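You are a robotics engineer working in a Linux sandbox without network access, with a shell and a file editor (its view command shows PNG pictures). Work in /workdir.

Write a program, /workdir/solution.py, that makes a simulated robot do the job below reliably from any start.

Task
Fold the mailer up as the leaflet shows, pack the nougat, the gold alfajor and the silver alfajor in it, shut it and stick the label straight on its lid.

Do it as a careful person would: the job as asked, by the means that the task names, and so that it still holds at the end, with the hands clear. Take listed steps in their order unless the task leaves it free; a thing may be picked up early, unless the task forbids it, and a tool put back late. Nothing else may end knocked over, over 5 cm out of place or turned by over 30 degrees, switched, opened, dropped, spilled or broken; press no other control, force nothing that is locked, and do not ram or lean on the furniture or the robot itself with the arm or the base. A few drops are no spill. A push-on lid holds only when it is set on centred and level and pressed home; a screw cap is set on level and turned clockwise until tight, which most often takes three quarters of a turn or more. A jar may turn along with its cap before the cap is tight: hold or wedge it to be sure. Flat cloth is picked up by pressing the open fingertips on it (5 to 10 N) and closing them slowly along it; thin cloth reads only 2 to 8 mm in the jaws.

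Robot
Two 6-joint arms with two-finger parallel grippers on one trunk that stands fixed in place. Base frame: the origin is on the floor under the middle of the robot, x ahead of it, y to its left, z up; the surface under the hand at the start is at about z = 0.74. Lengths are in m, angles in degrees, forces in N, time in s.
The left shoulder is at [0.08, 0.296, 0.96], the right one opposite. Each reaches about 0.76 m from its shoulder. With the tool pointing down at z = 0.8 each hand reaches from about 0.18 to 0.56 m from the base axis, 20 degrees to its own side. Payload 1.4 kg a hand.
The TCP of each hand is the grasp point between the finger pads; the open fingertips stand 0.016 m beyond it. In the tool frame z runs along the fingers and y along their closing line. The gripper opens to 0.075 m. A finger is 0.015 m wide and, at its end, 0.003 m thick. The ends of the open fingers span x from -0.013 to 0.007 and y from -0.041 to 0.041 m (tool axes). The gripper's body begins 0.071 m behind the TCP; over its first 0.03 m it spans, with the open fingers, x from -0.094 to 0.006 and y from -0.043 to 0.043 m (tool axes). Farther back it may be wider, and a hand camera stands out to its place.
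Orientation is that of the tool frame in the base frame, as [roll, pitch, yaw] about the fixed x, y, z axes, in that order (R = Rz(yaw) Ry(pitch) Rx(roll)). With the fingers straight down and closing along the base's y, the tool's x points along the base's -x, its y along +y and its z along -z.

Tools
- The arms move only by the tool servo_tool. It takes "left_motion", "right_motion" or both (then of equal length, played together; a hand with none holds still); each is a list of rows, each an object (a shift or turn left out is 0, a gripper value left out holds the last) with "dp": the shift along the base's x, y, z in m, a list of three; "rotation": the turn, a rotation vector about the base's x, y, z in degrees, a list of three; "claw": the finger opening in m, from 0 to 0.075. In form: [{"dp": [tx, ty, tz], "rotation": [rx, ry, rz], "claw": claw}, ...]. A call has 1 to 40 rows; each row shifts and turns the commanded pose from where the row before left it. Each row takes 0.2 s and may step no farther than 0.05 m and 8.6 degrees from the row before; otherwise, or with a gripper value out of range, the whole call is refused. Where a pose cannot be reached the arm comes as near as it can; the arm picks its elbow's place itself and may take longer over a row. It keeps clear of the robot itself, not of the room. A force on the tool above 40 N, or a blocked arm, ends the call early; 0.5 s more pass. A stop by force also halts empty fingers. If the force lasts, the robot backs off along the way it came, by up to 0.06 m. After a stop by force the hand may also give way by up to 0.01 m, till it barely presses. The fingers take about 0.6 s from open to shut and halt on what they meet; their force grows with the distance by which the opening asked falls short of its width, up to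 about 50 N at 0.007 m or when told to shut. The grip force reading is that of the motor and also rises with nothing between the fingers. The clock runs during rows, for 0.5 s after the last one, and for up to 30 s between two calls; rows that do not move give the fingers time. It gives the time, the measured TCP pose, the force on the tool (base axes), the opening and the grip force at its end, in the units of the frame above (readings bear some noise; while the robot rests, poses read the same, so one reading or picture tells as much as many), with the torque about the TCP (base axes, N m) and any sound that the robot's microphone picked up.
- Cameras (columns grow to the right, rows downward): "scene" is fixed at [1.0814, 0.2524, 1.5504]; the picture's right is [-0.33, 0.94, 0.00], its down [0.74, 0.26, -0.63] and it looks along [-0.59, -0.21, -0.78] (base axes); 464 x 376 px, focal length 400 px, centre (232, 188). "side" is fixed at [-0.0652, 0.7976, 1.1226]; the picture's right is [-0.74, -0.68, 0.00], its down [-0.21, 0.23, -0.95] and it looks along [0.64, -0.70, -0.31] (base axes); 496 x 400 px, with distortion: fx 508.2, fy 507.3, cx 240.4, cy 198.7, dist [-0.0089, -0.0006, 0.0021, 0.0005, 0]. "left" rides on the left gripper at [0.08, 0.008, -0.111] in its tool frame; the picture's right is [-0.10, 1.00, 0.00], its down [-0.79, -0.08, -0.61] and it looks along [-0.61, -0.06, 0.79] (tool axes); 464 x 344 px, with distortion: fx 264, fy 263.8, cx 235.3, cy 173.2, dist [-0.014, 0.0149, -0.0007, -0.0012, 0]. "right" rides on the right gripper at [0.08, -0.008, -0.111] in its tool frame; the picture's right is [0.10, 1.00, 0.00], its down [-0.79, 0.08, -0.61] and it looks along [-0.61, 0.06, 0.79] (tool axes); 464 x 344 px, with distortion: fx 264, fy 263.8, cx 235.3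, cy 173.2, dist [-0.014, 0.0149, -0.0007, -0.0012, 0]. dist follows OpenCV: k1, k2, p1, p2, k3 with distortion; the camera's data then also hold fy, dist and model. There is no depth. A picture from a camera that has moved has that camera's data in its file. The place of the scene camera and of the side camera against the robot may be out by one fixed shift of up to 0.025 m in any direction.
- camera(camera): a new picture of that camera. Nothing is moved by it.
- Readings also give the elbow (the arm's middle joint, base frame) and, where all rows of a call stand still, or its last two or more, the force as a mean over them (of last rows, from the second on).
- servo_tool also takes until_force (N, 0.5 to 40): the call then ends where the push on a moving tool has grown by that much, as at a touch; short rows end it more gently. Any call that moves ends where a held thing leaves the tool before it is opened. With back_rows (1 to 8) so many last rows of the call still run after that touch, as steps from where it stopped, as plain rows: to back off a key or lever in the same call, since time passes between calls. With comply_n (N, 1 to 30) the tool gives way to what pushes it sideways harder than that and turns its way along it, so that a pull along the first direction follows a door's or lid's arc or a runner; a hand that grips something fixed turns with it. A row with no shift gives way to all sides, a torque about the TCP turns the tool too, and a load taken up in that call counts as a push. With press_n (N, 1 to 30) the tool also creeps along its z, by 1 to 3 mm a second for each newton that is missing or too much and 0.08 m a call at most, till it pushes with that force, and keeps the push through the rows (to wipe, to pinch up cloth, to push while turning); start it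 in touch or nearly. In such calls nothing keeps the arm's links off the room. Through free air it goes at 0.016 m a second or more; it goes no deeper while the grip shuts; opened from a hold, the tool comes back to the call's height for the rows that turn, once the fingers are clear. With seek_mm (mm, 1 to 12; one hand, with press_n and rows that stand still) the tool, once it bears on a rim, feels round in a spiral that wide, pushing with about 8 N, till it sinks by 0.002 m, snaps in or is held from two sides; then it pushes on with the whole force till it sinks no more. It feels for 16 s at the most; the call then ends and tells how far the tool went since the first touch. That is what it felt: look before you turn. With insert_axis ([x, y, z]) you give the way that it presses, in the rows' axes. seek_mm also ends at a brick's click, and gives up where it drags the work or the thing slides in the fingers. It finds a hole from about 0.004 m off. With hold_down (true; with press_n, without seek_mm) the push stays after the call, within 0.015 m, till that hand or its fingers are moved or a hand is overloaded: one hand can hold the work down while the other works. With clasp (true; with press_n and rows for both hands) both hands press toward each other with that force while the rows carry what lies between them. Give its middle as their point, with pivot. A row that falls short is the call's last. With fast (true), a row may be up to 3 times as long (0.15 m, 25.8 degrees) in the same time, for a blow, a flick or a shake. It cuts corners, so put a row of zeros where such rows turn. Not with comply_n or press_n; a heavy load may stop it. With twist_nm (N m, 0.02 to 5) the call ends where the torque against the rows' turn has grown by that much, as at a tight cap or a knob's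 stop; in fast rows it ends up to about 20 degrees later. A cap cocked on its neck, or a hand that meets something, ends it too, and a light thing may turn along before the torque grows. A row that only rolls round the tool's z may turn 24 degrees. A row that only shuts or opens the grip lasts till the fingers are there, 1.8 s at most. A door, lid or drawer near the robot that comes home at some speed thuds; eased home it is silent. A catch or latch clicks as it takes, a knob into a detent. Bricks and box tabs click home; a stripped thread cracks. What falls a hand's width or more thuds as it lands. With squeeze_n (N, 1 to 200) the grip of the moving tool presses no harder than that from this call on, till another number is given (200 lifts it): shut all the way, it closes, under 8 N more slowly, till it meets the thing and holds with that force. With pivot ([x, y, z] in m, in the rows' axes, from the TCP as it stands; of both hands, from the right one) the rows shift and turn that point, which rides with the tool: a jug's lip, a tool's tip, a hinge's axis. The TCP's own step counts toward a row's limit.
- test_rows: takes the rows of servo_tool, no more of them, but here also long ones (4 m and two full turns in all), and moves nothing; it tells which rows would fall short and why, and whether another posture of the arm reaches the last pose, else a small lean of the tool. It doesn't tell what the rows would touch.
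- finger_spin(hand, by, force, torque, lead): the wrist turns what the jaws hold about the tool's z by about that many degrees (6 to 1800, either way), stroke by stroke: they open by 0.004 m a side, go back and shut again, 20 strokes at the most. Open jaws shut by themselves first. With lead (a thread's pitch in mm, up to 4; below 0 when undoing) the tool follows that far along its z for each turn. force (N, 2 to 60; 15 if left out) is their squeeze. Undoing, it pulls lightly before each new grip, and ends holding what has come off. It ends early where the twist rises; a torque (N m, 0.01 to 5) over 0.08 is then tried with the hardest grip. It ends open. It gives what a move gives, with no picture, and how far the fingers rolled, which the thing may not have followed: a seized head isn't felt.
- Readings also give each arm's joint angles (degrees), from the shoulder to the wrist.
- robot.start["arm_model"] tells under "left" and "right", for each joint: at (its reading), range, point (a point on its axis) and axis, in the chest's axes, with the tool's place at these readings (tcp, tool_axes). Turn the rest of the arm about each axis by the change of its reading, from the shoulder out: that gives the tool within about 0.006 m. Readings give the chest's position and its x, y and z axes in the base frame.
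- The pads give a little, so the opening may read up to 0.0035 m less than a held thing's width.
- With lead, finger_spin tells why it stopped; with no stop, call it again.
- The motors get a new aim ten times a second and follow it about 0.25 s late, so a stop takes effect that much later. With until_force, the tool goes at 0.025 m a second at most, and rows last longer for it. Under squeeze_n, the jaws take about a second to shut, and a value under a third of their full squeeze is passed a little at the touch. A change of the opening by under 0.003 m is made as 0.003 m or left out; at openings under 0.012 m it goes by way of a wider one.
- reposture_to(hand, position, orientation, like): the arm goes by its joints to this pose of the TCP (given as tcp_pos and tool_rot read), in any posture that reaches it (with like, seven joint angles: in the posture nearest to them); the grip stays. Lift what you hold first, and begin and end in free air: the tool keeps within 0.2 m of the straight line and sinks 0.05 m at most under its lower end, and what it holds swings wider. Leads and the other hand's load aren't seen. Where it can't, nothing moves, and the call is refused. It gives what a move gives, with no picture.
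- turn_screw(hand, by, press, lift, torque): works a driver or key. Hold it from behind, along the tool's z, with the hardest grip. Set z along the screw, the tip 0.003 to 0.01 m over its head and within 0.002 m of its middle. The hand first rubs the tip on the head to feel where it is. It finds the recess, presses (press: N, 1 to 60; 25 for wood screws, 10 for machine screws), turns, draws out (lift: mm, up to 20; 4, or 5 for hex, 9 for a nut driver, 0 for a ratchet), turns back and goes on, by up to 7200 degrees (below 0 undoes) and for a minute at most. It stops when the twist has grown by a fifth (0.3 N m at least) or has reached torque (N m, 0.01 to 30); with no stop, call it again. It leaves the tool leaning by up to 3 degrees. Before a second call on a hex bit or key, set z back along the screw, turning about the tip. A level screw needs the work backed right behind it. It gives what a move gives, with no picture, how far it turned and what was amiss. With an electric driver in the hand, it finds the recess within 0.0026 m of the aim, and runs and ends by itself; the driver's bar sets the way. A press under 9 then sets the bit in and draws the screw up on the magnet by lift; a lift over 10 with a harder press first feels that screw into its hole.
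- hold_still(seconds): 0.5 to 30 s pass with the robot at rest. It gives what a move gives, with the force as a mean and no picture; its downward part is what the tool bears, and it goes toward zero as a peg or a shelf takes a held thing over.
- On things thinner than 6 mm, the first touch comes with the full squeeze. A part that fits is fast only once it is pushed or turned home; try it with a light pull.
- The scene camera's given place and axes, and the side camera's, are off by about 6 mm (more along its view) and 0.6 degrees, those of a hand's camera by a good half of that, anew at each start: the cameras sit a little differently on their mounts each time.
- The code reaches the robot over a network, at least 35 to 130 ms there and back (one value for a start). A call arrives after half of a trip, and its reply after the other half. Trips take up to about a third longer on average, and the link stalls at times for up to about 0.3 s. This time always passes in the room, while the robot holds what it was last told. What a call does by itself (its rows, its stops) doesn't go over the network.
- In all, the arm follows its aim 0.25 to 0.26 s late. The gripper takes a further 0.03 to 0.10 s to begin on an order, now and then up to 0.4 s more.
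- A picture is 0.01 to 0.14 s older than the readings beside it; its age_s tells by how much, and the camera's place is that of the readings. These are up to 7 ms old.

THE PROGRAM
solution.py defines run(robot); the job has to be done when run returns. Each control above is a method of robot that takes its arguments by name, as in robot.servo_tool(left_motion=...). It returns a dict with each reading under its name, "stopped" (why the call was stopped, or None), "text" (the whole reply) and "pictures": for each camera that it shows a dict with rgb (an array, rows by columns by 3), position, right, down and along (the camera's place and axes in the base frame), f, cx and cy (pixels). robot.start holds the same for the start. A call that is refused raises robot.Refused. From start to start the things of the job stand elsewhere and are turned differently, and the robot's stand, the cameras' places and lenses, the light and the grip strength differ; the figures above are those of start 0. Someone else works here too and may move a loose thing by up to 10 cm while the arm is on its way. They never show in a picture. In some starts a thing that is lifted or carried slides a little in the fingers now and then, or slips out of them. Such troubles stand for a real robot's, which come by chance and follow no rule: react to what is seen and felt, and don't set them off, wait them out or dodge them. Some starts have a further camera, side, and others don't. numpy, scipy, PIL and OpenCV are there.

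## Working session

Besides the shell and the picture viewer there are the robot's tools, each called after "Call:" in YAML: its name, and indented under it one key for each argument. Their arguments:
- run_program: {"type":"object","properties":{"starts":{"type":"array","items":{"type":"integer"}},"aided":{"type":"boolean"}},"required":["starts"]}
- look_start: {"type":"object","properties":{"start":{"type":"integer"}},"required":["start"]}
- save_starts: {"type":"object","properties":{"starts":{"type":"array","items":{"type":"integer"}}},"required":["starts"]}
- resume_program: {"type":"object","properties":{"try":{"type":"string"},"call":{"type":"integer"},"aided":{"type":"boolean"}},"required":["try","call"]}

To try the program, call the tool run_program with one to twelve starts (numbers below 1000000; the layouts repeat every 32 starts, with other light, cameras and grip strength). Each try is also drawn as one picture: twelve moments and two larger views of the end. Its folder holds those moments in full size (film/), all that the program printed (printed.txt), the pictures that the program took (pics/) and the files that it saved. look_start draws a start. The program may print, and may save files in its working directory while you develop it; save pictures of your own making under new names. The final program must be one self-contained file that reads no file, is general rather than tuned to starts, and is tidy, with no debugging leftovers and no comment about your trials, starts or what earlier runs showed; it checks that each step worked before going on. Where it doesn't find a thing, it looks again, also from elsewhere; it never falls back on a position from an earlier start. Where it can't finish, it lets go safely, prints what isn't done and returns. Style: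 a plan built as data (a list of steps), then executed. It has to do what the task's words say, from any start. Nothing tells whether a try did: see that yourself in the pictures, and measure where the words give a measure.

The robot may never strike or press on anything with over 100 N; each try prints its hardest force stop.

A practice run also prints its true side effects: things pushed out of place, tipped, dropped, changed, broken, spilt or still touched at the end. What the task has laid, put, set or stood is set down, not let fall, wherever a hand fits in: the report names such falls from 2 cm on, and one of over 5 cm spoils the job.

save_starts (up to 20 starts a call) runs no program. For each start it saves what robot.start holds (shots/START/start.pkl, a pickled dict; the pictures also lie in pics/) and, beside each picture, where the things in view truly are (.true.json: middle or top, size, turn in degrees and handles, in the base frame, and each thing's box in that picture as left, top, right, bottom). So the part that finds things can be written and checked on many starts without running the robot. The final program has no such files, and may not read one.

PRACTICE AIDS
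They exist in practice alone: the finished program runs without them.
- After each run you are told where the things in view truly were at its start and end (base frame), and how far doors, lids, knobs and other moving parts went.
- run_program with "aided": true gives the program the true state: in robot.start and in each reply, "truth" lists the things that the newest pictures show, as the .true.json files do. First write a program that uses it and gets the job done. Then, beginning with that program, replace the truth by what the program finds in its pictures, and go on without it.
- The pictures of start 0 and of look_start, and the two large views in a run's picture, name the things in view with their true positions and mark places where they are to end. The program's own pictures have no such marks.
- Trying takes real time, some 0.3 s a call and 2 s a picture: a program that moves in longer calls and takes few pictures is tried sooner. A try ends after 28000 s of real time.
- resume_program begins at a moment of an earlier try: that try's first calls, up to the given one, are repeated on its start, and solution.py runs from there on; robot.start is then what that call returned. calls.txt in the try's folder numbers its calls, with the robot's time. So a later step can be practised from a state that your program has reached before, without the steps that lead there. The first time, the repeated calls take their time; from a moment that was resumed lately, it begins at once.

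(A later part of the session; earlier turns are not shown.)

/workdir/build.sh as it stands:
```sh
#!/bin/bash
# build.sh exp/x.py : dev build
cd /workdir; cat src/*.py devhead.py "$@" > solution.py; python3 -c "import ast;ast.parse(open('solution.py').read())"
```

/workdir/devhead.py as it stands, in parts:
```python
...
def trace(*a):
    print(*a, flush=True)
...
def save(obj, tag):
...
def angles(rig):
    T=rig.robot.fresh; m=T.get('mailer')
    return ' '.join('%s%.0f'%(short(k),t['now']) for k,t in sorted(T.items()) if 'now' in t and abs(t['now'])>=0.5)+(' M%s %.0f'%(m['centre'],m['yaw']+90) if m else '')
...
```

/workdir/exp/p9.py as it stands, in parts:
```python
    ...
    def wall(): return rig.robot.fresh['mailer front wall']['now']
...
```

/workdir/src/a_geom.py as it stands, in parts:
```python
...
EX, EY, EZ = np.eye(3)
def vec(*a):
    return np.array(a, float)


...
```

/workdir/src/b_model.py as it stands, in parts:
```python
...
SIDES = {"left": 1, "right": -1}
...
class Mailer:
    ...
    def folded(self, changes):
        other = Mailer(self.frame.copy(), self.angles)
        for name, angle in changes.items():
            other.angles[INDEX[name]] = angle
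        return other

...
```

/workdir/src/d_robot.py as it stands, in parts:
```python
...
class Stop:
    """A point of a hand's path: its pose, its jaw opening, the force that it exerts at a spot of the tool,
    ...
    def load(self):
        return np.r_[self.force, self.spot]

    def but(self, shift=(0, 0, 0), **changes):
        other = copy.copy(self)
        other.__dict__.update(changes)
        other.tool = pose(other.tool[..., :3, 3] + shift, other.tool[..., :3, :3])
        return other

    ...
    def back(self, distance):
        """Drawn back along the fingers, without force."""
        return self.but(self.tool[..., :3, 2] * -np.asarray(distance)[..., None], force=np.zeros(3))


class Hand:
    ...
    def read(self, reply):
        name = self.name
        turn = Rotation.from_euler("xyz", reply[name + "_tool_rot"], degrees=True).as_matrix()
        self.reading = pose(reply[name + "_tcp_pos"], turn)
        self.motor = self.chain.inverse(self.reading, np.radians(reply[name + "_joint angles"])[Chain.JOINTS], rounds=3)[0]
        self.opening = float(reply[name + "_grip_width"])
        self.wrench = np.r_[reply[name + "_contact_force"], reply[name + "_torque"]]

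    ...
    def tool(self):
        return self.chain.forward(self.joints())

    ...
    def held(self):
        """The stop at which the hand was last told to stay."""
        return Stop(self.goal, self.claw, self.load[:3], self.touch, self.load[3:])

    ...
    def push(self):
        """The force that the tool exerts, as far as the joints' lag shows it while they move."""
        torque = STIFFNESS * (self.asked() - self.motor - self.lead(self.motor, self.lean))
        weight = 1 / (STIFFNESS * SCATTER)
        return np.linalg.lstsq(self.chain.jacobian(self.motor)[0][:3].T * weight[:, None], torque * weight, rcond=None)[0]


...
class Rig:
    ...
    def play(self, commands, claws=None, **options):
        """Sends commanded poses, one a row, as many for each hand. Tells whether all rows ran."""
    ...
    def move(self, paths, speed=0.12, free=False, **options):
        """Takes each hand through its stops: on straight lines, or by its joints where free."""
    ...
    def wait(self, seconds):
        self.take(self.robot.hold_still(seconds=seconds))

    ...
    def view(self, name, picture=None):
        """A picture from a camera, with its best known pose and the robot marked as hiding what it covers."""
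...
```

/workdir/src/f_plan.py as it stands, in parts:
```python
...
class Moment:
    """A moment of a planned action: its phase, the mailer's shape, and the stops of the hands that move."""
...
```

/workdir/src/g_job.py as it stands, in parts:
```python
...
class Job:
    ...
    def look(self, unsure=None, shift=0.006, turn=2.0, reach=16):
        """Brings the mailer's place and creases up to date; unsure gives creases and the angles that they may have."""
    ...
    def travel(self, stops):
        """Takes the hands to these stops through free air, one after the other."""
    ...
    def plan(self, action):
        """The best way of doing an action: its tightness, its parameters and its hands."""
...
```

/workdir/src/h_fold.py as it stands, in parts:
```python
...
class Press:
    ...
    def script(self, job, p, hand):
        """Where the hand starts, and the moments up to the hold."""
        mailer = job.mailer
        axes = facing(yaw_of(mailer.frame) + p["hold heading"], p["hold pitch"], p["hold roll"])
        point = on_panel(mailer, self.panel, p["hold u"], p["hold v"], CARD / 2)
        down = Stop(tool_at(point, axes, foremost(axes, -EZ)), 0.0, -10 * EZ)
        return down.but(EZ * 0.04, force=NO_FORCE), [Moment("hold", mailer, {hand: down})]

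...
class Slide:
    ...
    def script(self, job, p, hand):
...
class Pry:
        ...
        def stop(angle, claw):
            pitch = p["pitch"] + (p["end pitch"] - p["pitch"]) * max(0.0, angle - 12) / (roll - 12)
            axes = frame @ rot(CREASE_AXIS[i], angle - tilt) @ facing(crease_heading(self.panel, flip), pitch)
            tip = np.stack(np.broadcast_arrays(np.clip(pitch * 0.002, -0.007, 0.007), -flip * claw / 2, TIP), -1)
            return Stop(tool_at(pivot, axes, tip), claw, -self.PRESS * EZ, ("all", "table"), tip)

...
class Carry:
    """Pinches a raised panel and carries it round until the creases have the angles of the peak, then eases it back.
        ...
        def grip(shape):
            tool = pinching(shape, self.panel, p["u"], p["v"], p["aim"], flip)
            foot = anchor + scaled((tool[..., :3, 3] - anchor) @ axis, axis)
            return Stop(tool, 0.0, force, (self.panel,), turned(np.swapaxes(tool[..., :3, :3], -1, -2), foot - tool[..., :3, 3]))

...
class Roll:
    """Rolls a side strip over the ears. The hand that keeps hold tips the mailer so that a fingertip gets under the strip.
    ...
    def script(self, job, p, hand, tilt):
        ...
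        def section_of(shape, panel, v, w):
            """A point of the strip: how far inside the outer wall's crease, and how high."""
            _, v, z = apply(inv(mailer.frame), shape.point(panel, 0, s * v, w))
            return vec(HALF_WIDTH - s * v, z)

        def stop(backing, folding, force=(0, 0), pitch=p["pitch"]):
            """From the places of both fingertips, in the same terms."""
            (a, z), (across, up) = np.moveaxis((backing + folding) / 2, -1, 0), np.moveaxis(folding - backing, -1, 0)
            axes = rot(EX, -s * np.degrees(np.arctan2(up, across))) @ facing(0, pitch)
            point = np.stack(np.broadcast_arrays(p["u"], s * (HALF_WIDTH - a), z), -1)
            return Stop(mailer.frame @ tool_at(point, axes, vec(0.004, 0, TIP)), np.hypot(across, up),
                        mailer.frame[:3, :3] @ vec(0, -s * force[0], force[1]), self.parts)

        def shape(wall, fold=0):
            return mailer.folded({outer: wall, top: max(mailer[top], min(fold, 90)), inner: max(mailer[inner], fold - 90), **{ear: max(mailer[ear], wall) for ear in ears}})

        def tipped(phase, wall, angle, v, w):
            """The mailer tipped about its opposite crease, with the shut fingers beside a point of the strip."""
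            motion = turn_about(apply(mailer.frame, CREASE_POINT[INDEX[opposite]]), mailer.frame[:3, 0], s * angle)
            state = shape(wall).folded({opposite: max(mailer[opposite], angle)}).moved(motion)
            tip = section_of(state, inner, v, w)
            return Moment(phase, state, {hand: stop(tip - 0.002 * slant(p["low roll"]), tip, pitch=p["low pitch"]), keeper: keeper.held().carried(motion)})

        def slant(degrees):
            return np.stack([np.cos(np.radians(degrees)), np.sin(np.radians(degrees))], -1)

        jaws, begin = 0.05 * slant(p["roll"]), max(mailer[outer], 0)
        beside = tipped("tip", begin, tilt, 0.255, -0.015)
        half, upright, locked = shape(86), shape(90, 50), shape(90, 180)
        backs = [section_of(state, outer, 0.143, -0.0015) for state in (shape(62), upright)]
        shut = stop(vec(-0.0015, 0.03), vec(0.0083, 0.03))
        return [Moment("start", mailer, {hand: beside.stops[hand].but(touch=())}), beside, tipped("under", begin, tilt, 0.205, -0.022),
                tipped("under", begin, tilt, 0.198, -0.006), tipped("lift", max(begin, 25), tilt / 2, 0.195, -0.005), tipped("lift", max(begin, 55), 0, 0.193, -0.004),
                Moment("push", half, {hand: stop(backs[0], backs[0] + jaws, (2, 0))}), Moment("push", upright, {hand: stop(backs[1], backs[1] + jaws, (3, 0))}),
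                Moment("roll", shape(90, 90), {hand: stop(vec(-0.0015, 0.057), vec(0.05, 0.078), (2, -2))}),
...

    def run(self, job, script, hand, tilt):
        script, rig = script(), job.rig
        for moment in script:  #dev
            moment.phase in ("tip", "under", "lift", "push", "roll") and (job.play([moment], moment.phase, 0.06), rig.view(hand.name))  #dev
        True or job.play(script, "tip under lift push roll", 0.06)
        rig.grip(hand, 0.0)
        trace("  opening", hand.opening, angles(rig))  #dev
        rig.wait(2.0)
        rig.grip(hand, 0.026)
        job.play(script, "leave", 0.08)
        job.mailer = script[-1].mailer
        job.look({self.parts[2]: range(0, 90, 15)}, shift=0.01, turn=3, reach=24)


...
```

View /workdir/v/a.png

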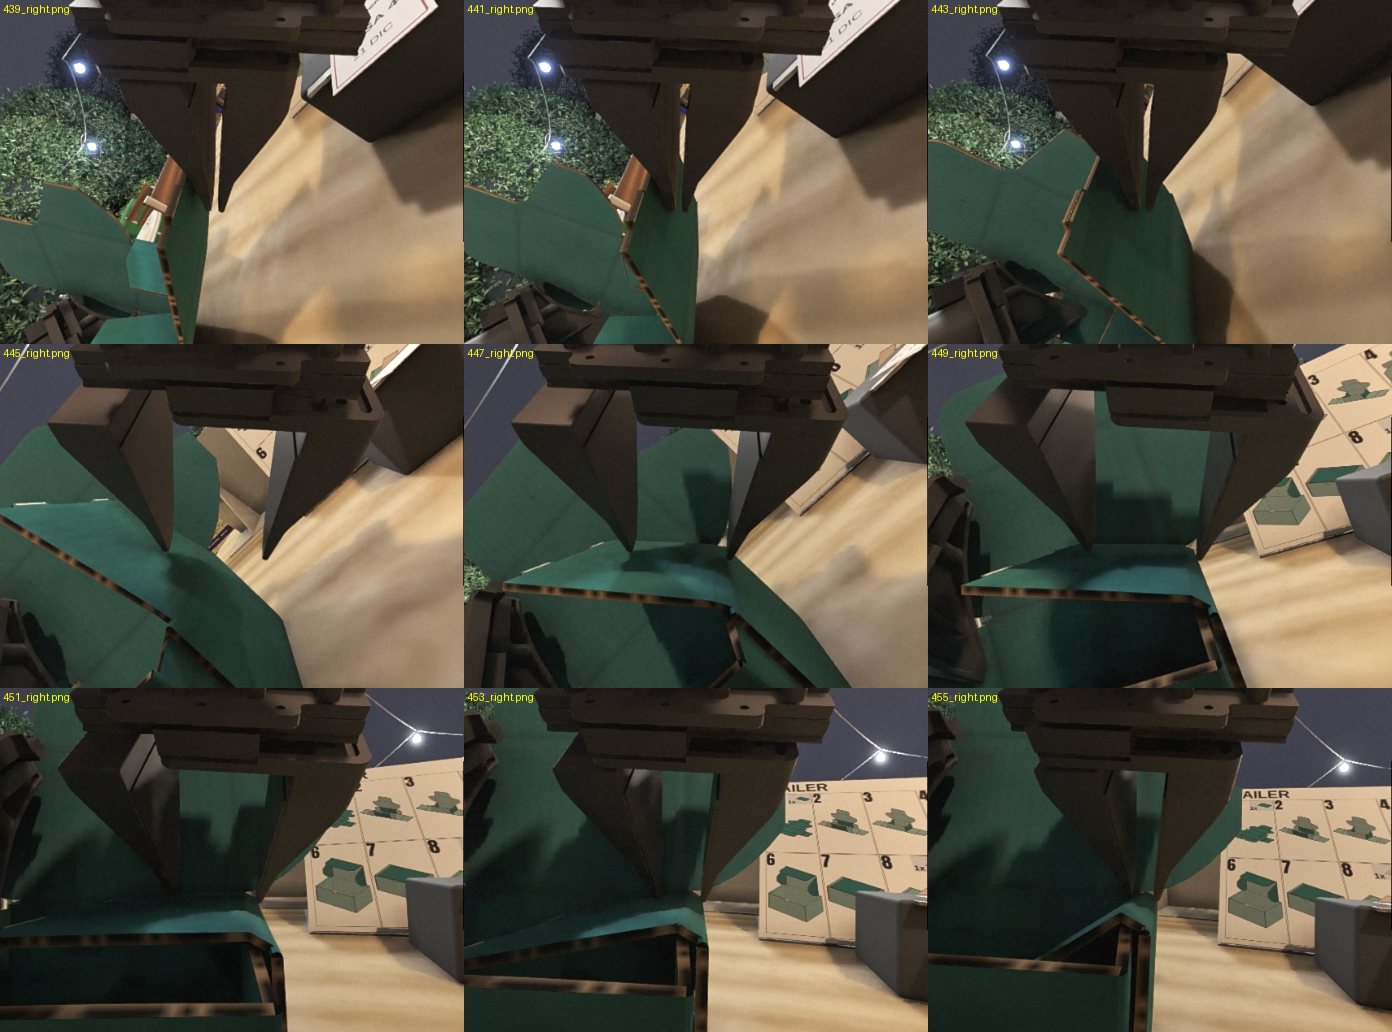

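```bash
cd /workdir; grep -E "^  (push|roll|opening|lift|under|tip|[a-z]+ ) " runs/035_start14/printed.txt | tail -14 | cut -c1-200; echo; tail -25 runs/036_start14/printed.txt | cut -c1-200; cat exp/r1.py; grep "== saved" runs/037_start14/printed.txt | cut -c1-60; python3 - <<E
import json,glob
d=json.load(open('/workdir/shots/14/pics/'+[f for f in __import__('os').listdir('/workdir/shots/14/pics') if 'left.true' in f][0]))
for t in d['things']: print({k:v for k,v in t.items() if k!='box'})
E
```

```text
  shut    l off[-1 0 -4] F[1. 0. 1.8] b28 Lbe83 Llidw1 Lo1 Rbe81 Rfe83 Ri49 Ro35 Rt3 M[0.405, 0.122, 0.742] 6
  opening 0.002
  fold    l off[-3 3 -4] F[-1.7 -0.1 -3.9] b87 Lbe88 Lfe81 Llidw1 Lo1 Lt1 Ri49 Rlidw1 Ro34 Rt3 M[0.401, 0.123, 0.742] 7
  keep    l off[-4 3 -5] F[-2.  0. -8.1] b87 Lbe88 Lfe81 Llidw1 Lo1 Lt1 Ri50 Rlidw1 Ro34 Rt3 M[0.401, 0.123, 0.742] 7
  near    r off[-1 -2 0] F[ 0.6 1. -0.9] b87 Lbe87 Lfe81 Li38 Llidw1 Lo0 Lt1 Ri39 Ro44 Rt1 M[0.401, 0.122, 0.741] 8
  push    r off[ 2 -1 3] F[ 0.1 0.7 -0.8] b87 Lbe87 Lfe81 Llidw1 Lo0 Lt1 Ri39 Rlidw1 Ro43 Rt1 M[0.401, 0.122, 0.741] 8
  push    r off[4 7 8] F[-0.5 0.4 -0.2] b87 Lbe87 Lfe81 Llidw1 Lo0 Rbe89 Rfe88 Ri47 Rlidw1 Ro86 Rt3 M[0.401, 0.122, 0.741] 8
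  push    r off[2 2 7] F[ 1.1 4.4 -2. ] b87 Lbe87 Lfe81 Llidw1 Lo0 Rbe90 Rfe90 Ri53 Rlidw1 Ro90 Rt5 M[0.401, 0.123, 0.741] 8
  roll    r off[3 2 3] F[ 0.2 1.7 -2.5] Lbe87 Lfe81 Llidw1 Lo0 Rbe90 Rfe90 Ri81 Rlidw1 Ro90 Rt11 M[0.4, 0.123, 0.741] 7
  roll    r off[ 1 2 -2] F[-0.6 0.4 -1.7] b87 Lbe88 Lfe81 Llidw1 Lo0 Rbe90 Rfe90 Ri130 Ro90 Rt9 M[0.4, 0.124, 0.741] 7
  roll    r off[0 0 0] F[-0.5 1.4 2.2] b87 Lbe88 Lfe81 Llidw1 Lo0 Rbe90 Rfe90 Ri123 Ro90 Rt40 M[0.4, 0.124, 0.741] 7
  roll    r off[3 2 7] F[ 0.4 -0. -1.9] b87 Lbe88 Lfe81 Llidw1 Lo0 Rbe90 Rfe90 Ri123 Ro90 Rt51 M[0.401, 0.124, 0.742] 7
  opening 0.0079 b88 Lbe88 Lfe81 Llidw1 Lo0 Lt1 Rbe90 Rfe90 Ri124 Ro90 Rt56 M[0.401, 0.124, 0.742] 7
  leave   r off[4 0 5] F[-0.2 0.2 -0.8] b87 Lbe87 Lfe81 Llidw1 Lo1 Rbe84 Rfe83 Ri73 Rlidw1 Ro53 Rt30 M[0.401, 0.12, 0.743] 7

roll open 0.0564 F [-0.1  1.4 -2.2] z 0.8255 Lbe88 Lfe81 Llidw1 Lo0 Rbe90 Rfe90 Ri82 Rlidw1 Ro90 Rt12 M[0.399, 0.124, 0.741] 6
  roll    r off[ 0 3 -2] F[-0.6 0.2 -1.7] b87 Lbe89 Lfe81 Llidw1 Lo0 Rbe90 Rfe89 Ri129 Ro90 Rt9 M[0.399, 0.124, 0.741] 6
roll open 0.0416 F [-0.6  0.1 -1.7] z 0.7968 b87 Lbe89 Lfe81 Llidw1 Lo0 Rbe90 Rfe89 Ri129 Ro90 Rt9 M[0.399, 0.124, 0.741] 6
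  roll    r off[0 4 6] F[ 1. -0.3 -3.4] b87 Lbe89 Lfe81 Llidw1 Lo0 Rbe92 Rfe90 Ri125 Ro90 Rt35 M[0.398, 0.125, 0.741] 6
roll open 0.0221 F [ 1.  -0.1 -3.4] z 0.7949 b87 Lbe89 Lfe81 Llidw1 Lo0 Rbe92 Rfe90 Ri125 Ro90 Rt35 M[0.398, 0.125, 0.741] 6
18 open 0.0185 F [-1.2 -1.1  2.2] z 0.7973 b87 Lbe88 Lfe81 Llidw1 Lo1 Rbe90 Rfe90 Ri123 Ro90 Rt42 M[0.398, 0.121, 0.743] 6
sq10 open 0.0162 F [-1.2 -0.9  2.2] z 0.7973 b87 Lbe88 Lfe81 Llidw1 Lo1 Rbe90 Rfe90 Ri123 Ro90 Rt45 M[0.398, 0.121, 0.743] 6
down 10 open 0.0149 F [-0.5 -1.1 -9.3] z 0.7929 b87 Lbe88 Lfe81 Llidw1 Lo1 Rbe90 Rfe90 Ri123 Ro90 Rt48 M[0.397, 0.12, 0.741] 6
down 20 open 0.0139 F [ -0.6  -1.5 -18.3] z 0.7905 b87 Lbe88 Lfe81 Llidw1 Lo1 Rbe90 Rfe90 Ri122 Ro90 Rt50 M[0.397, 0.12, 0.741] 6
down 28 open 0.0112 F [ -2.5  -3.8 -18.3] z 0.7694 b87 Lbe88 Lfe81 Llidw1 Lo1 Rbe90 Rfe90 Ri122 Ro90 Rt55 M[0.397, 0.12, 0.741] 5
unload open 0.0106 F [-1.1 -0.8  0.8] z 0.7695 b87 Lbe88 Lfe81 Llidw1 Lo1 Rbe90 Rfe90 Ri122 Ro90 Rt56 M[0.397, 0.12, 0.741] 6
opened open 0.0257 F [-0.7 -1.3  1.1] z 0.7691 b87 Lbe88 Lfe81 Llidw1 Lo1 Rbe90 Rfe90 Ri119 Ro90 Rt50 M[0.397, 0.12, 0.741] 6
up open 0.0248 F [ 0.5 -0.2  0.3] z 0.8077 b87 f69 Lbe85 Lfe81 Llidw1 Rbe89 Rfe89 Ri112 Ro89 Rt39 M[0.401, 0.117, 0.741] 9
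sq12 open 0.0125 F [ 0.6  1.1 -0.8] z 0.8086 b87 Lbe85 Lfe81 Llidw1 Rbe91 Rfe90 Ri122 Rlidw1 Ro90 Rt48 M[0.401, 0.118, 0.742] 9
down 15 open 0.0102 F [ -1.8  -1.3 -10.7] z 0.7841 b87 f69 Lbe85 Lfe81 Llidw1 Rbe90 Rfe90 Ri122 Ro90 Rt56 M[0.401, 0.118, 0.741] 8
down 28 open 0.0086 F [ -2.5  -2.3 -22.3] z 0.7807 b87 f68 Lbe85 Lfe81 Llidw1 Rbe90 Rfe90 Ri122 Ro90 Rt58 M[0.4, 0.118, 0.741] 8
unload open 0.0086 F [-0.4 -0.  -1.1] z 0.7852 b87 f68 Lbe85 Lfe81 Llidw1 Rbe90 Rfe90 Ri122 Ro90 Rt58 M[0.4, 0.118, 0.741] 8
opened open 0.0248 F [ 0.1 -0.7 -0.3] z 0.7840 b87 f68 Lbe85 Lfe81 Llidw1 Rbe90 Rfe90 Ri118 Ro90 Rt50 M[0.4, 0.118, 0.741] 8
up open 0.0248 F [ 0.4 -0.1  0.4] z 0.8065 b87 f68 Lbe85 Lfe81 Llidw1 Rbe89 Rfe89 Ri111 Ro89 Rt42 M[0.401, 0.117, 0.741] 9
sq12 open 0.0099 F [ 0.5  1.1 -0.9] z 0.8073 b87 Lbe85 Lfe81 Llidw1 Rbe90 Rfe90 Ri123 Rlidw1 Ro90 Rt54 M[0.401, 0.117, 0.742] 8
down 15 open 0.0092 F [ -1.2  -0.7 -11.8] z 0.7869 b87 f68 Lbe85 Lfe81 Llidw1 Rbe90 Rfe90 Ri121 Ro90 Rt59 M[0.401, 0.118, 0.741] 8
down 28 open 0.0089 F [ -1.6  -2.  -22.6] z 0.7825 b87 f68 Lbe85 Lfe81 Llidw1 Rbe90 Rfe90 Ri120 Ro90 Rt59 M[0.4, 0.118, 0.741] 8
unload open 0.0089 F [-1.  -0.4  0.7] z 0.7839 b87 f68 Lbe85 Lfe81 Llidw1 Rbe90 Rfe90 Ri120 Ro90 Rt59 M[0.4, 0.117, 0.741] 8
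opened open 0.0350 F [-0.7 -0.6  1.1] z 0.7811 b87 f68 Lbe85 Lfe81 Llidw1 Rbe90 Rfe90 Ri118 Ro90 Rt50 M[0.4, 0.117, 0.741] 8
== saved x call 594 sim 1153 real 328 {'servo_tool': [25, 127, 0, 1139], 'camera': [9, 8, 9, 0], 'hold_still': [8, 29, 0, 14]}
def run(robot):
    job=load(robot,'/workdir/runs/035_start14/state_16.pkl'); rig=job.rig; a=Roll("right"); hand=rig.right
    worst,p,way=job.plan(a); job.travel(a.script(job,p,hand)[0].stops); job.look()
    sc=a.script(job,p,hand)
    job.play(sc,"near",0.08); job.play(sc,"push",0.06)
    roll=[m for m in sc if m.phase=="roll"]
    def say(t): trace(t,'open %.4f'%hand.opening,'F',hand.push().round(1),'z %.4f'%hand.tool()[2,3],angles(rig))
    for m in roll[:3]: job.play([m],"roll",0.05); rig.view("right"); say('roll')
    shut=roll[3].stops[hand]
    rig.move({hand:shut.but(EZ*0.015,claw=0.018)},0.05); rig.wait(3); say('18')
    rig.grip(hand,0.0,squeeze_n=10); say('sq10')
    for f in (10,20,28):
        rig.move({hand:shut.but(EZ*0.010,force=-f*EZ)},0.05,jaws=False); rig.wait(1); say('down %d'%f)
    rig.move({hand:Stop(hand.tool())},0.05,jaws=False); say('unload')
    for k in range(2):
        rig.grip(hand,0.025,squeeze_n=200); say('opened'); rig.view("right")
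        rig.move({hand:shut.but(EZ*0.02,claw=0.025)},0.05); say('up')
        rig.grip(hand,0.0,squeeze_n=12); say('sq12')
        for f in (15,28):
            rig.move({hand:shut.but(EZ*0.012,force=-f*EZ)},0.05,jaws=False); rig.wait(1); say('down %d'%f)
        rig.move({hand:Stop(hand.tool())},0.05,jaws=False); say('unload')
    rig.grip(hand,0.035,squeeze_n=200); say('opened'); rig.view("right")
    save(job,'x')
== saved 5 call 167 sim 369 real 185 {'servo_tool': [27, 128
== saved 6 call 288 sim 586 real 517 {'servo_tool': [96, 371
== saved 7 call 303 sim 623 real 597 {'servo_tool': [104, 42
== saved 8 call 335 sim 679 real 695 {'servo_tool': [122, 49
== saved 9 call 350 sim 715 real 758 {'servo_tool': [130, 53
== saved 10 call 357 sim 728 real 772 {'servo_tool': [134, 5
== saved 11 call 372 sim 762 real 843 {'servo_tool': [142, 5
== saved 12 call 384 sim 784 real 894 {'servo_tool': [148, 6
== saved 13 call 390 sim 790 real 909 {'servo_tool': [151, 6
== saved 14 call 423 sim 837 real 1033 {'servo_tool': [166, 
{'name': 'mailer', 'centre': [0.456, 0.097, 0.741], 'size': [0.166, 0.108, 0.003], 'yaw': -85.0, 'tilt': 0, 'foot_top_z': [0.74, 0.743]}
{'name': 'nougat', 'centre': [0.643, 0.29, 0.748], 'size': [0.085, 0.04, 0.016], 'yaw': -30.0, 'tilt': 0, 'foot_top_z': [0.74, 0.756]}
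{'name': 'mailer inside', 'top': [0.46, 0.097, 0.743], 'size': [0.122, 0.081], 'yaw': -85.0}
{'name': 'gold alfajor', 'centre': [0.465, -0.243, 0.749], 'size': [0.055, 0.055, 0.018], 'yaw': -52.0, 'tilt': 0, 'foot_top_z': [0.74, 0.758]}
{'name': 'silver alfajor', 'centre': [0.514, -0.333, 0.749], 'size': [0.055, 0.055, 0.018], 'yaw': 104.0, 'tilt': 0, 'foot_top_z': [0.74, 0.758]}
{'name': 'label', 'centre': [0.549, -0.16, 0.815], 'size': [0.055, 0.085, 0.0], 'yaw': -93.0, 'tilt': 0, 'foot_top_z': [0.814, 0.816]}
{'name': 'mailer front wall', 'centre': [0.366, 0.089, 0.741], 'moves': 'turns', 'axis': [-0.09, 1.0, 0.0], 'pivot': [0.402, 0.092, 0.741], 'now': -0.0, 'shut_open': [90.0, 0.0]}
{'name': 'mailer left front ear', 'centre': [0.358, 0.193, 0.741], 'handles': [[0.36, 0.211, 0.741]], 'moves': 'turns', 'axis': [1.0, 0.09, 0.0], 'pivot': [0.358, 0.168, 0.741], 'now': -0.0, 'shut_open': [90.0, 0.0]}
{'name': 'mailer right inner wall', 'centre': [0.473, -0.102, 0.741], 'handles': [[0.475, -0.13, 0.741]], 'moves': 'turns', 'axis': [-1.0, -0.09, 0.0], 'pivot': [0.47, -0.066, 0.741], 'now': 0.0, 'shut_open': [90.0, 0.0]}
{'name': 'mailer left outer wall', 'centre': [0.445, 0.216, 0.741], 'moves': 'turns', 'axis': [1.0, 0.09, 0.0], 'pivot': [0.448, 0.18, 0.741], 'now': -0.0, 'shut_open': [90.0, 0.0]}
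{'name': 'mailer right front ear', 'centre': [0.376, -0.015, 0.741], 'handles': [[0.381, -0.032, 0.741]], 'moves': 'turns', 'axis': [-1.0, -0.09, 0.0], 'pivot': [0.372, 0.009, 0.741], 'now': -0.0, 'shut_open': [90.0, 0.0]}
{'name': 'mailer right wall top', 'centre': [0.469, -0.063, 0.741], 'moves': 'turns', 'axis': [-1.0, -0.09, 0.0], 'pivot': [0.469, -0.059, 0.741], 'now': 0.0, 'shut_open': [90.0, 0.0]}
{'name': 'mailer left wall top', 'centre': [0.442, 0.256, 0.741], 'moves': 'turns', 'axis': [1.0, 0.09, 0.0], 'pivot': [0.442, 0.252, 0.741], 'now': 0.0, 'shut_open': [90.0, 0.0]}
{'name': 'mailer right outer wall', 'centre': [0.466, -0.023, 0.741], 'moves': 'turns', 'axis': [-1.0, -0.09, 0.0], 'pivot': [0.463, 0.014, 0.741], 'now': -0.0, 'shut_open': [90.0, 0.0]}
{'name': 'mailer left inner wall', 'centre': [0.439, 0.295, 0.741], 'handles': [[0.436, 0.323, 0.741]], 'moves': 'turns', 'axis': [1.0, 0.09, 0.0], 'pivot': [0.442, 0.259, 0.741], 'now': 0.0, 'shut_open': [90.0, 0.0]}
{'name': 'label feeder', 'centre': [0.59, -0.163, 0.777], 'size': [0.12, 0.118, 0.075], 'yaw': -93.0, 'tilt': 0, 'foot_top_z': [0.74, 0.815]}
```

```bash
cd /workdir; python3 - <<E
import cv2,numpy as np
ims=[]
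for n in (447,449,451,453,455):
    im=cv2.imread(f'runs/037_start14/pics/{n}_right.png')[::-1,::-1]
    im=im[184:344,170:330]
    im=np.clip((im/255.)**0.55*255,0,255).astype(np.uint8)
    ims.append(cv2.resize(im,None,fx=3,fy=3,interpolation=cv2.INTER_CUBIC))
ims.append(ims[-1]*0)
cv2.imwrite('v/a.png',np.vstack([np.hstack(ims[:3]),np.hstack(ims[3:])]))
E
```

```text
(no output)
```

View /workdir/v/a.png

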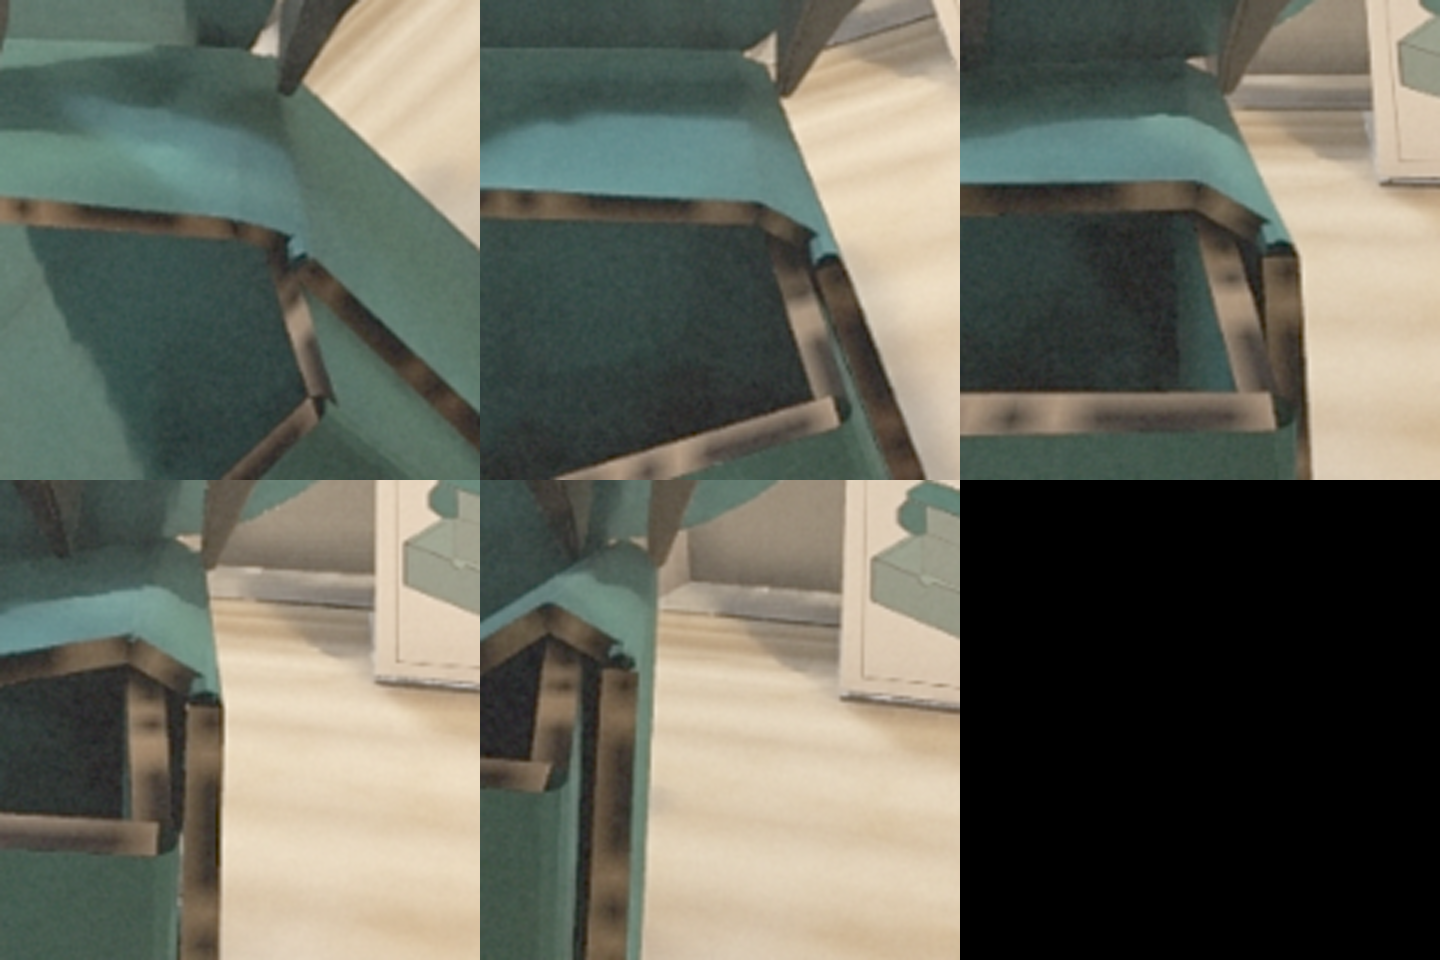

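```bash
cd /workdir
python3 - <<E
import re
s=open('src/h_fold.py').read()
old=s[s.index("        jaws, begin = 0.05 * slant(p[\"roll\"])"):s.index("    def run(self, job, script, hand, tilt):")]
new='''        def over(fold, roll, clear, force):
            """The folding tip on the inner wall, and the backing tip that far from the outer wall."""
            state, normal = shape(90, fold), slant(-fold)
            tip = section_of(state, inner, 0.205, -0.0015)
            backing = tip - slant(roll) * ((tip[0] + clear) / np.cos(np.radians(roll)))[..., None]
            return Moment("roll", state, {hand: stop(backing, tip, force * normal)})

        begin = max(mailer[outer], 0)
        beside = tipped("tip", begin, tilt, 0.255, -0.015)
        upright, locked = shape(88), shape(90, 180)
        tip = section_of(upright, inner, 0.205, -0.0015)
        shut = stop(vec(-0.0015, 0.03), vec(0.0083, 0.03))
        return [Moment("start", mailer, {hand: beside.stops[hand].but(touch=())}), beside, tipped("under", begin, tilt, 0.205, -0.022),
                tipped("under", begin, tilt, 0.198, -0.006), tipped("lift", max(begin, 25), tilt / 2, 0.2, -0.005), tipped("lift", max(begin, 55), 0, 0.203, -0.004),
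                Moment("push", upright, {hand: stop(tip - 0.05 * slant(p["roll"]), tip, (2, 0))}),
                over(45, p["roll"] * 0.85, vec(0.016)[0], 3.5), over(90, p["roll"] * 0.5, vec(0.012)[0], 3.5), over(115, p["roll"] * 0.3, vec(0.008)[0], 3.0),
                over(140, p["roll"] * 0.1, vec(0.003)[0], 2.0), over(165, p["roll"] * 0, vec(0.0015)[0], 1.0),
                Moment("shut", locked, {hand: shut}), Moment("leave", locked, {hand: shut.but(claw=0.026)}),
                Moment("leave", locked, {hand: shut.but(EZ * 0.065, claw=0.026)})]

'''
s=s.replace(old,new)
open('src/h_fold.py','w').write(s)
E
cat > exp/r2.py <<E
def run(robot):
    job=load(robot,'/workdir/runs/037_start14/state_13.pkl'); rig=job.rig; a=Roll("right"); hand=rig.right
    worst,p,way=job.plan(a); job.travel(a.script(job,p,*way)[0].stops); job.look()
    sc=a.script(job,p,*way)
    def say(t): trace(t,'open %.4f'%hand.opening,'F',hand.push().round(1),'z %.4f'%hand.tool()[2,3],angles(rig))
    job.play(sc,"tip under lift push",0.06); save(job,'a')
    for m in [m for m in sc if m.phase=="roll"]: job.play([m],"roll",0.05); rig.view("right"); rig.wait(0.5); say('roll')
    save(job,'b')
    rig.grip(hand,0.0,squeeze_n=8); say('sq8'); rig.view("right")
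    for f in (5,10,20):
        rig.move({hand:hand.held().but(force=-f*EZ)},0.05,jaws=False); rig.wait(1); say('down %d'%f)
    rig.grip(hand,0.0,squeeze_n=200); say('sq'); rig.view("right")
    rig.move({hand:Stop(hand.tool())},0.05,jaws=False); say('unload')
    rig.grip(hand,0.035); say('opened'); rig.view("right")
E
./build.sh exp/r2.py
```

```text
(no output)
```

Call:
resume_program:
  try: "037_start14"
  call: 390
  aided: true

```text
start 14: the program ran to its end; ended at 844 s after 34 calls; force stops 0; side effects: sb box left back ear is still touched; sb box right inner is still touched; sb box right front ear is still touched; picture: runs/038_start14/film.png
truly, at the start (base frame, m): mailer middle [0.456, 0.097, 0.741], turned -85.0 degrees; nougat middle [0.643, 0.29, 0.748], turned -30.0 degrees; mailer inside top [0.46, 0.097, 0.743], turned -85.0 degrees; gold alfajor middle [0.465, -0.243, 0.749], turned -52.0 degrees; silver alfajor middle [0.514, -0.333, 0.749], turned 104.0 degrees; label middle [0.549, -0.16, 0.815], turned -93.0 degrees; mailer front wall middle [0.366, 0.089, 0.741], turned to -0.0 degrees (shut 90.0, open 0.0); mailer left front ear middle [0.358, 0.193, 0.741], turned to -0.0 degrees (shut 90.0, open 0.0); mailer right inner wall middle [0.473, -0.102, 0.741], turned to 0.0 degrees (shut 90.0, open 0.0); mailer left outer wall middle [0.445, 0.216, 0.741], turned to -0.0 degrees (shut 90.0, open 0.0); mailer right front ear middle [0.376, -0.015, 0.741], turned to -0.0 degrees (shut 90.0, open 0.0); mailer right wall top middle [0.469, -0.063, 0.741], turned to 0.0 degrees (shut 90.0, open 0.0); mailer left wall top middle [0.442, 0.256, 0.741], turned to 0.0 degrees (shut 90.0, open 0.0); mailer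 right outer wall middle [0.466, -0.023, 0.741], turned to -0.0 degrees (shut 90.0, open 0.0); mailer left inner wall middle [0.439, 0.295, 0.741], turned to 0.0 degrees (shut 90.0, open 0.0); label feeder middle [0.59, -0.163, 0.777], turned -93.0 degrees
truly, at the end (base frame, m): mailer middle [0.404, 0.107, 0.741], turned -78.0 degrees; nougat middle [0.643, 0.29, 0.748], turned -30.0 degrees; mailer inside top [0.408, 0.108, 0.743], turned -78.0 degrees; gold alfajor middle [0.465, -0.243, 0.749], turned -52.0 degrees; silver alfajor middle [0.514, -0.333, 0.749], turned 104.0 degrees; label middle [0.549, -0.16, 0.815], turned -93.0 degrees; mailer right outer wall middle [0.422, 0.025, 0.778], turned to 89.7 degrees (shut 90.0, open 0.0); mailer left back ear middle [0.417, 0.194, 0.778], turned to 85.9 degrees (shut 90.0, open 0.0); mailer right inner wall middle [0.418, 0.041, 0.784], turned to 112.3 degrees (shut 90.0, open 0.0); mailer right front ear middle [0.385, 0.021, 0.781], turned to 89.4 degrees (shut 90.0, open 0.0); mailer right back ear middle [0.452, 0.036, 0.778], turned to 89.5 degrees (shut 90.0, open 0.0); mailer right wall top middle [0.421, 0.028, 0.817], turned to 51.1 degrees (shut 90.0, open 0.0); mailer left outer wall middle [0.378, 0.223, 0.748], turned to 10.7 degrees (shut 90.0, open 0.0); mailer left front ear middle [0.349, 0.18, 0.781], turned to 81.1 degrees (shut 90.0, open 0.0); mailer left lid wing middle [0.441, 0.217, 0.866], turned to 0.2 degrees (shut 90.0, open 0.0); mailer back wall middle [0.458, 0.119, 0.778], turned to 87.0 degrees (shut 90.0, open 0.0)
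truly, parts that move: mailer front wall turns from 90 (shut) to 0 (open) degrees: -0 at the start, -0 to 92.6 on the way, 75.8 at the end; mailer left front ear turns from 90 (shut) to 0 (open) degrees: -0 at the start, -0 to 81.5 on the way, 81.1 at the end; mailer right inner wall turns from 90 (shut) to 0 (open) degrees: 0 at the start, 0 to 124 on the way, 112.3 at the end; mailer left outer wall turns from 90 (shut) to 0 (open) degrees: -0 at the start, -0 to 10.8 on the way, 10.7 at the end; mailer right front ear turns from 90 (shut) to 0 (open) degrees: -0 at the start, -1.2 to 141.3 on the way, 89.4 at the end; mailer right wall top turns from 90 (shut) to 0 (open) degrees: 0 at the start, -0.4 to 68.5 on the way, 51.1 at the end; mailer left wall top turns from 90 (shut) to 0 (open) degrees: 0 at the start, 0 to 0.2 on the way, 0.1 at the end; mailer right outer wall turns from 90 (shut) to 0 (open) degrees: -0 at the start, -2.5 to 90.4 on the way, 89.7 at the end
2, 190)] err -2.1 -0.3 -0.9 f 77/76 b 86/87 Lfe 83/81 Lbe 83/86 Rfe 82/? Rbe 87/?
  tip under lift push r off[-6 7 5] F[ 7.1 5.2 -4.5] l off[-10  6 -10] F[-1.1 0.3 -7.4] b87 Lbe85 Lfe81 Lo11 Rfe89 Ri4 Rlidw1 Ro88 Rt5 M[0.403, 0.108, 0.741] 13
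== saved a call 396 sim 815 real 941 {'servo_tool': [3, 44, 0, 815], 'camera': [3, 3, 3, 0]}
  roll    r off[-8 6 -2] F[ 5.1 3.8 -5.7] Lbe85 Lfe81 Lo11 Rbe90 Rfe91 Ri15 Rlidw1 Ro90 Rt39 M[0.403, 0.108, 0.741] 13
roll open 0.0640 F [ 4.3  5.1 -5.8] z 0.8376 Lbe85 Lfe81 Lo11 Rbe90 Rfe92 Ri14 Rlidw1 Ro90 Rt40 M[0.403, 0.108, 0.741] 13
  roll    r off[-7 0 -6] F[ 2.1 -0.5 -3.6] b87 Lbe86 Lfe81 Lo11 Rbe90 Rfe94 Ri40 Ro90 Rt65 M[0.403, 0.108, 0.741] 13
roll open 0.0673 F [ 1.9  0.1 -3.3] z 0.8086 b87 Lbe86 Lfe81 Lo11 Rbe89 Rfe92 Ri40 Ro89 Rt67 M[0.403, 0.108, 0.741] 13
  roll    r off[-6 -5 -6] F[ 1.2 -1.9 -1.5] b87 Lbe86 Lfe81 Lo11 Rbe89 Rfe89 Ri62 Ro88 Rt68 M[0.403, 0.108, 0.741] 13
roll open 0.0554 F [ 1.6 -1.1 -1.8] z 0.7985 b87 Lbe86 Lfe81 Lo11 Rbe89 Rfe89 Ri64 Ro88 Rt68 M[0.403, 0.108, 0.741] 13
  roll    r off[-2 -2 0] F[ 0.8 -1.9 -0.3] b87 Lbe86 Lfe81 Lo11 Rbe89 Rfe89 Ri80 Ro88 Rt65 M[0.403, 0.108, 0.741] 13
roll open 0.0380 F [ 1.2 -1.4 -0.5] z 0.7950 b87 Lbe86 Lfe81 Lo11 Rbe89 Rfe89 Ri80 Ro88 Rt65 M[0.403, 0.108, 0.741] 13
  roll    r off[-2 -1 6] F[ 2.7 -1. -1.8] b87 Lbe86 Lfe81 Lo11 Rbe89 Rfe89 Ri104 Ro89 Rt60 M[0.403, 0.108, 0.741] 13
roll open 0.0201 F [ 2.9 -0.3 -1.9] z 0.7936 b87 Lbe86 Lfe81 Lo11 Rbe89 Rfe89 Ri107 Ro89 Rt57 M[0.403, 0.108, 0.741] 13
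== saved b call 411 sim 829 real 973 {'servo_tool': [8, 61, 0, 823], 'camera': [8, 7, 8, 0], 'hold_still': [5, 11, 0, 6]}
sq8 open 0.0175 F [ 3.1  0.3 -2. ] z 0.7933 b87 Lbe86 Lfe81 Lo11 Rbe90 Rfe90 Ri111 Ro90 Rt56 M[0.403, 0.108, 0.741] 13
down 5 open 0.0172 F [ 3.2  1.  -7.6] z 0.7922 b87 Lbe86 Lfe81 Lo11 Rbe90 Rfe90 Ri112 Ro90 Rt56 M[0.403, 0.108, 0.741] 13
down 10 open 0.0172 F [-0.3 -0.8 -9.3] z 0.7839 b87 Lbe86 Lfe81 Lo11 Rbe90 Rfe90 Ri113 Ro90 Rt57 M[0.403, 0.108, 0.741] 12
down 20 open 0.0145 F [ -3.6  -2.8 -12.7] z 0.7698 b87 Lbe86 Lfe81 Lo11 Rbe90 Rfe90 Ri122 Ro90 Rt51 M[0.403, 0.108, 0.741] 12
sq open 0.0083 F [ -3.5  -2.7 -12.3] z 0.7694 b87 Lbe86 Lfe81 Lo11 Rbe90 Rfe90 Ri124 Ro90 Rt55 M[0.403, 0.108, 0.741] 12
unload open 0.0083 F [-1.1 -0.   0.4] z 0.7742 b87 Lbe86 Lfe81 Lo11 Rbe90 Rfe90 Ri124 Ro90 Rt56 M[0.403, 0.108, 0.742] 12
opened open 0.0353 F [-0.3 -0.8  1.7] z 0.7725 b87 Lbe86 Lfe81 Lo11 Rbe90 Rfe89 Ri112 Ro90 Rt51 M[0.404, 0.107, 0.741] 12
```

```bash
cd /workdir; cat > exp/r3.py <<E
def span(side,*values): return sorted(SIDES[side]*v for v in values)
def run(robot):
    job=load(robot,'/workdir/runs/038_start14/state_b.pkl'); rig=job.rig; hand=rig.right; L=rig.left
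    def say(t): trace(t,'open %.4f'%hand.opening,'F',hand.push().round(1),'z %.4f'%hand.tool()[2,3],angles(rig))
    rig.move({hand:hand.held().but(force=-5*EZ)},0.05,jaws=False)
    rig.grip(hand,0.0,squeeze_n=200); say('sq')
    rig.grip(hand,0.0,squeeze_n=8); rig.wait(1); say('sq8')
    job.mailer=job.mailer.folded({"right outer":90,"right top":60,"right inner":120,"right front ear":90,"right back ear":90})
    job.kept=[hand,L]
    job.kept.remove(L)
    rig.move({L: Stop(L.goal)}, 0.05); rig.grip(L, L.opening + 0.016); rig.move({L: Stop(L.goal).back(0.05)}, 0.08); rig.view("scene"); say('released')
    a=Carry("left front ear","left",((-0.11,-0.1,-0.09),(0.098,0.103,0.11)),(-90,30),(0,),{"front":91,"left front ear":86},85,keep=True)
    worst,p,way=job.plan(a); sc=a.script(job,p,*way)
    rig.move({L:sc[0].stops[L]},0.1); job.look(); sc=a.script(job,p,*way)
    job.play(sc,"around",0.06); job.play(sc,"shut",0.02); rig.grip(L,0.0); job.play(sc,"fold",0.05); rig.wait(1); rig.view("right"); say('front up'); save(job,'a')
    for f in (10,20):
        rig.move({hand:hand.held().but(force=-f*EZ)},0.05,jaws=False); rig.wait(1); say('down %d'%f)
    rig.view("right")
    rig.move({hand:Stop(hand.tool())},0.05,jaws=False); say('unload')
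    for o in (0.012,0.016,0.02,0.03): rig.grip(hand,o,squeeze_n=200); say('opened'); 
    rig.view("right")
E
./build.sh exp/r3.py
```

```text
(no output)
```

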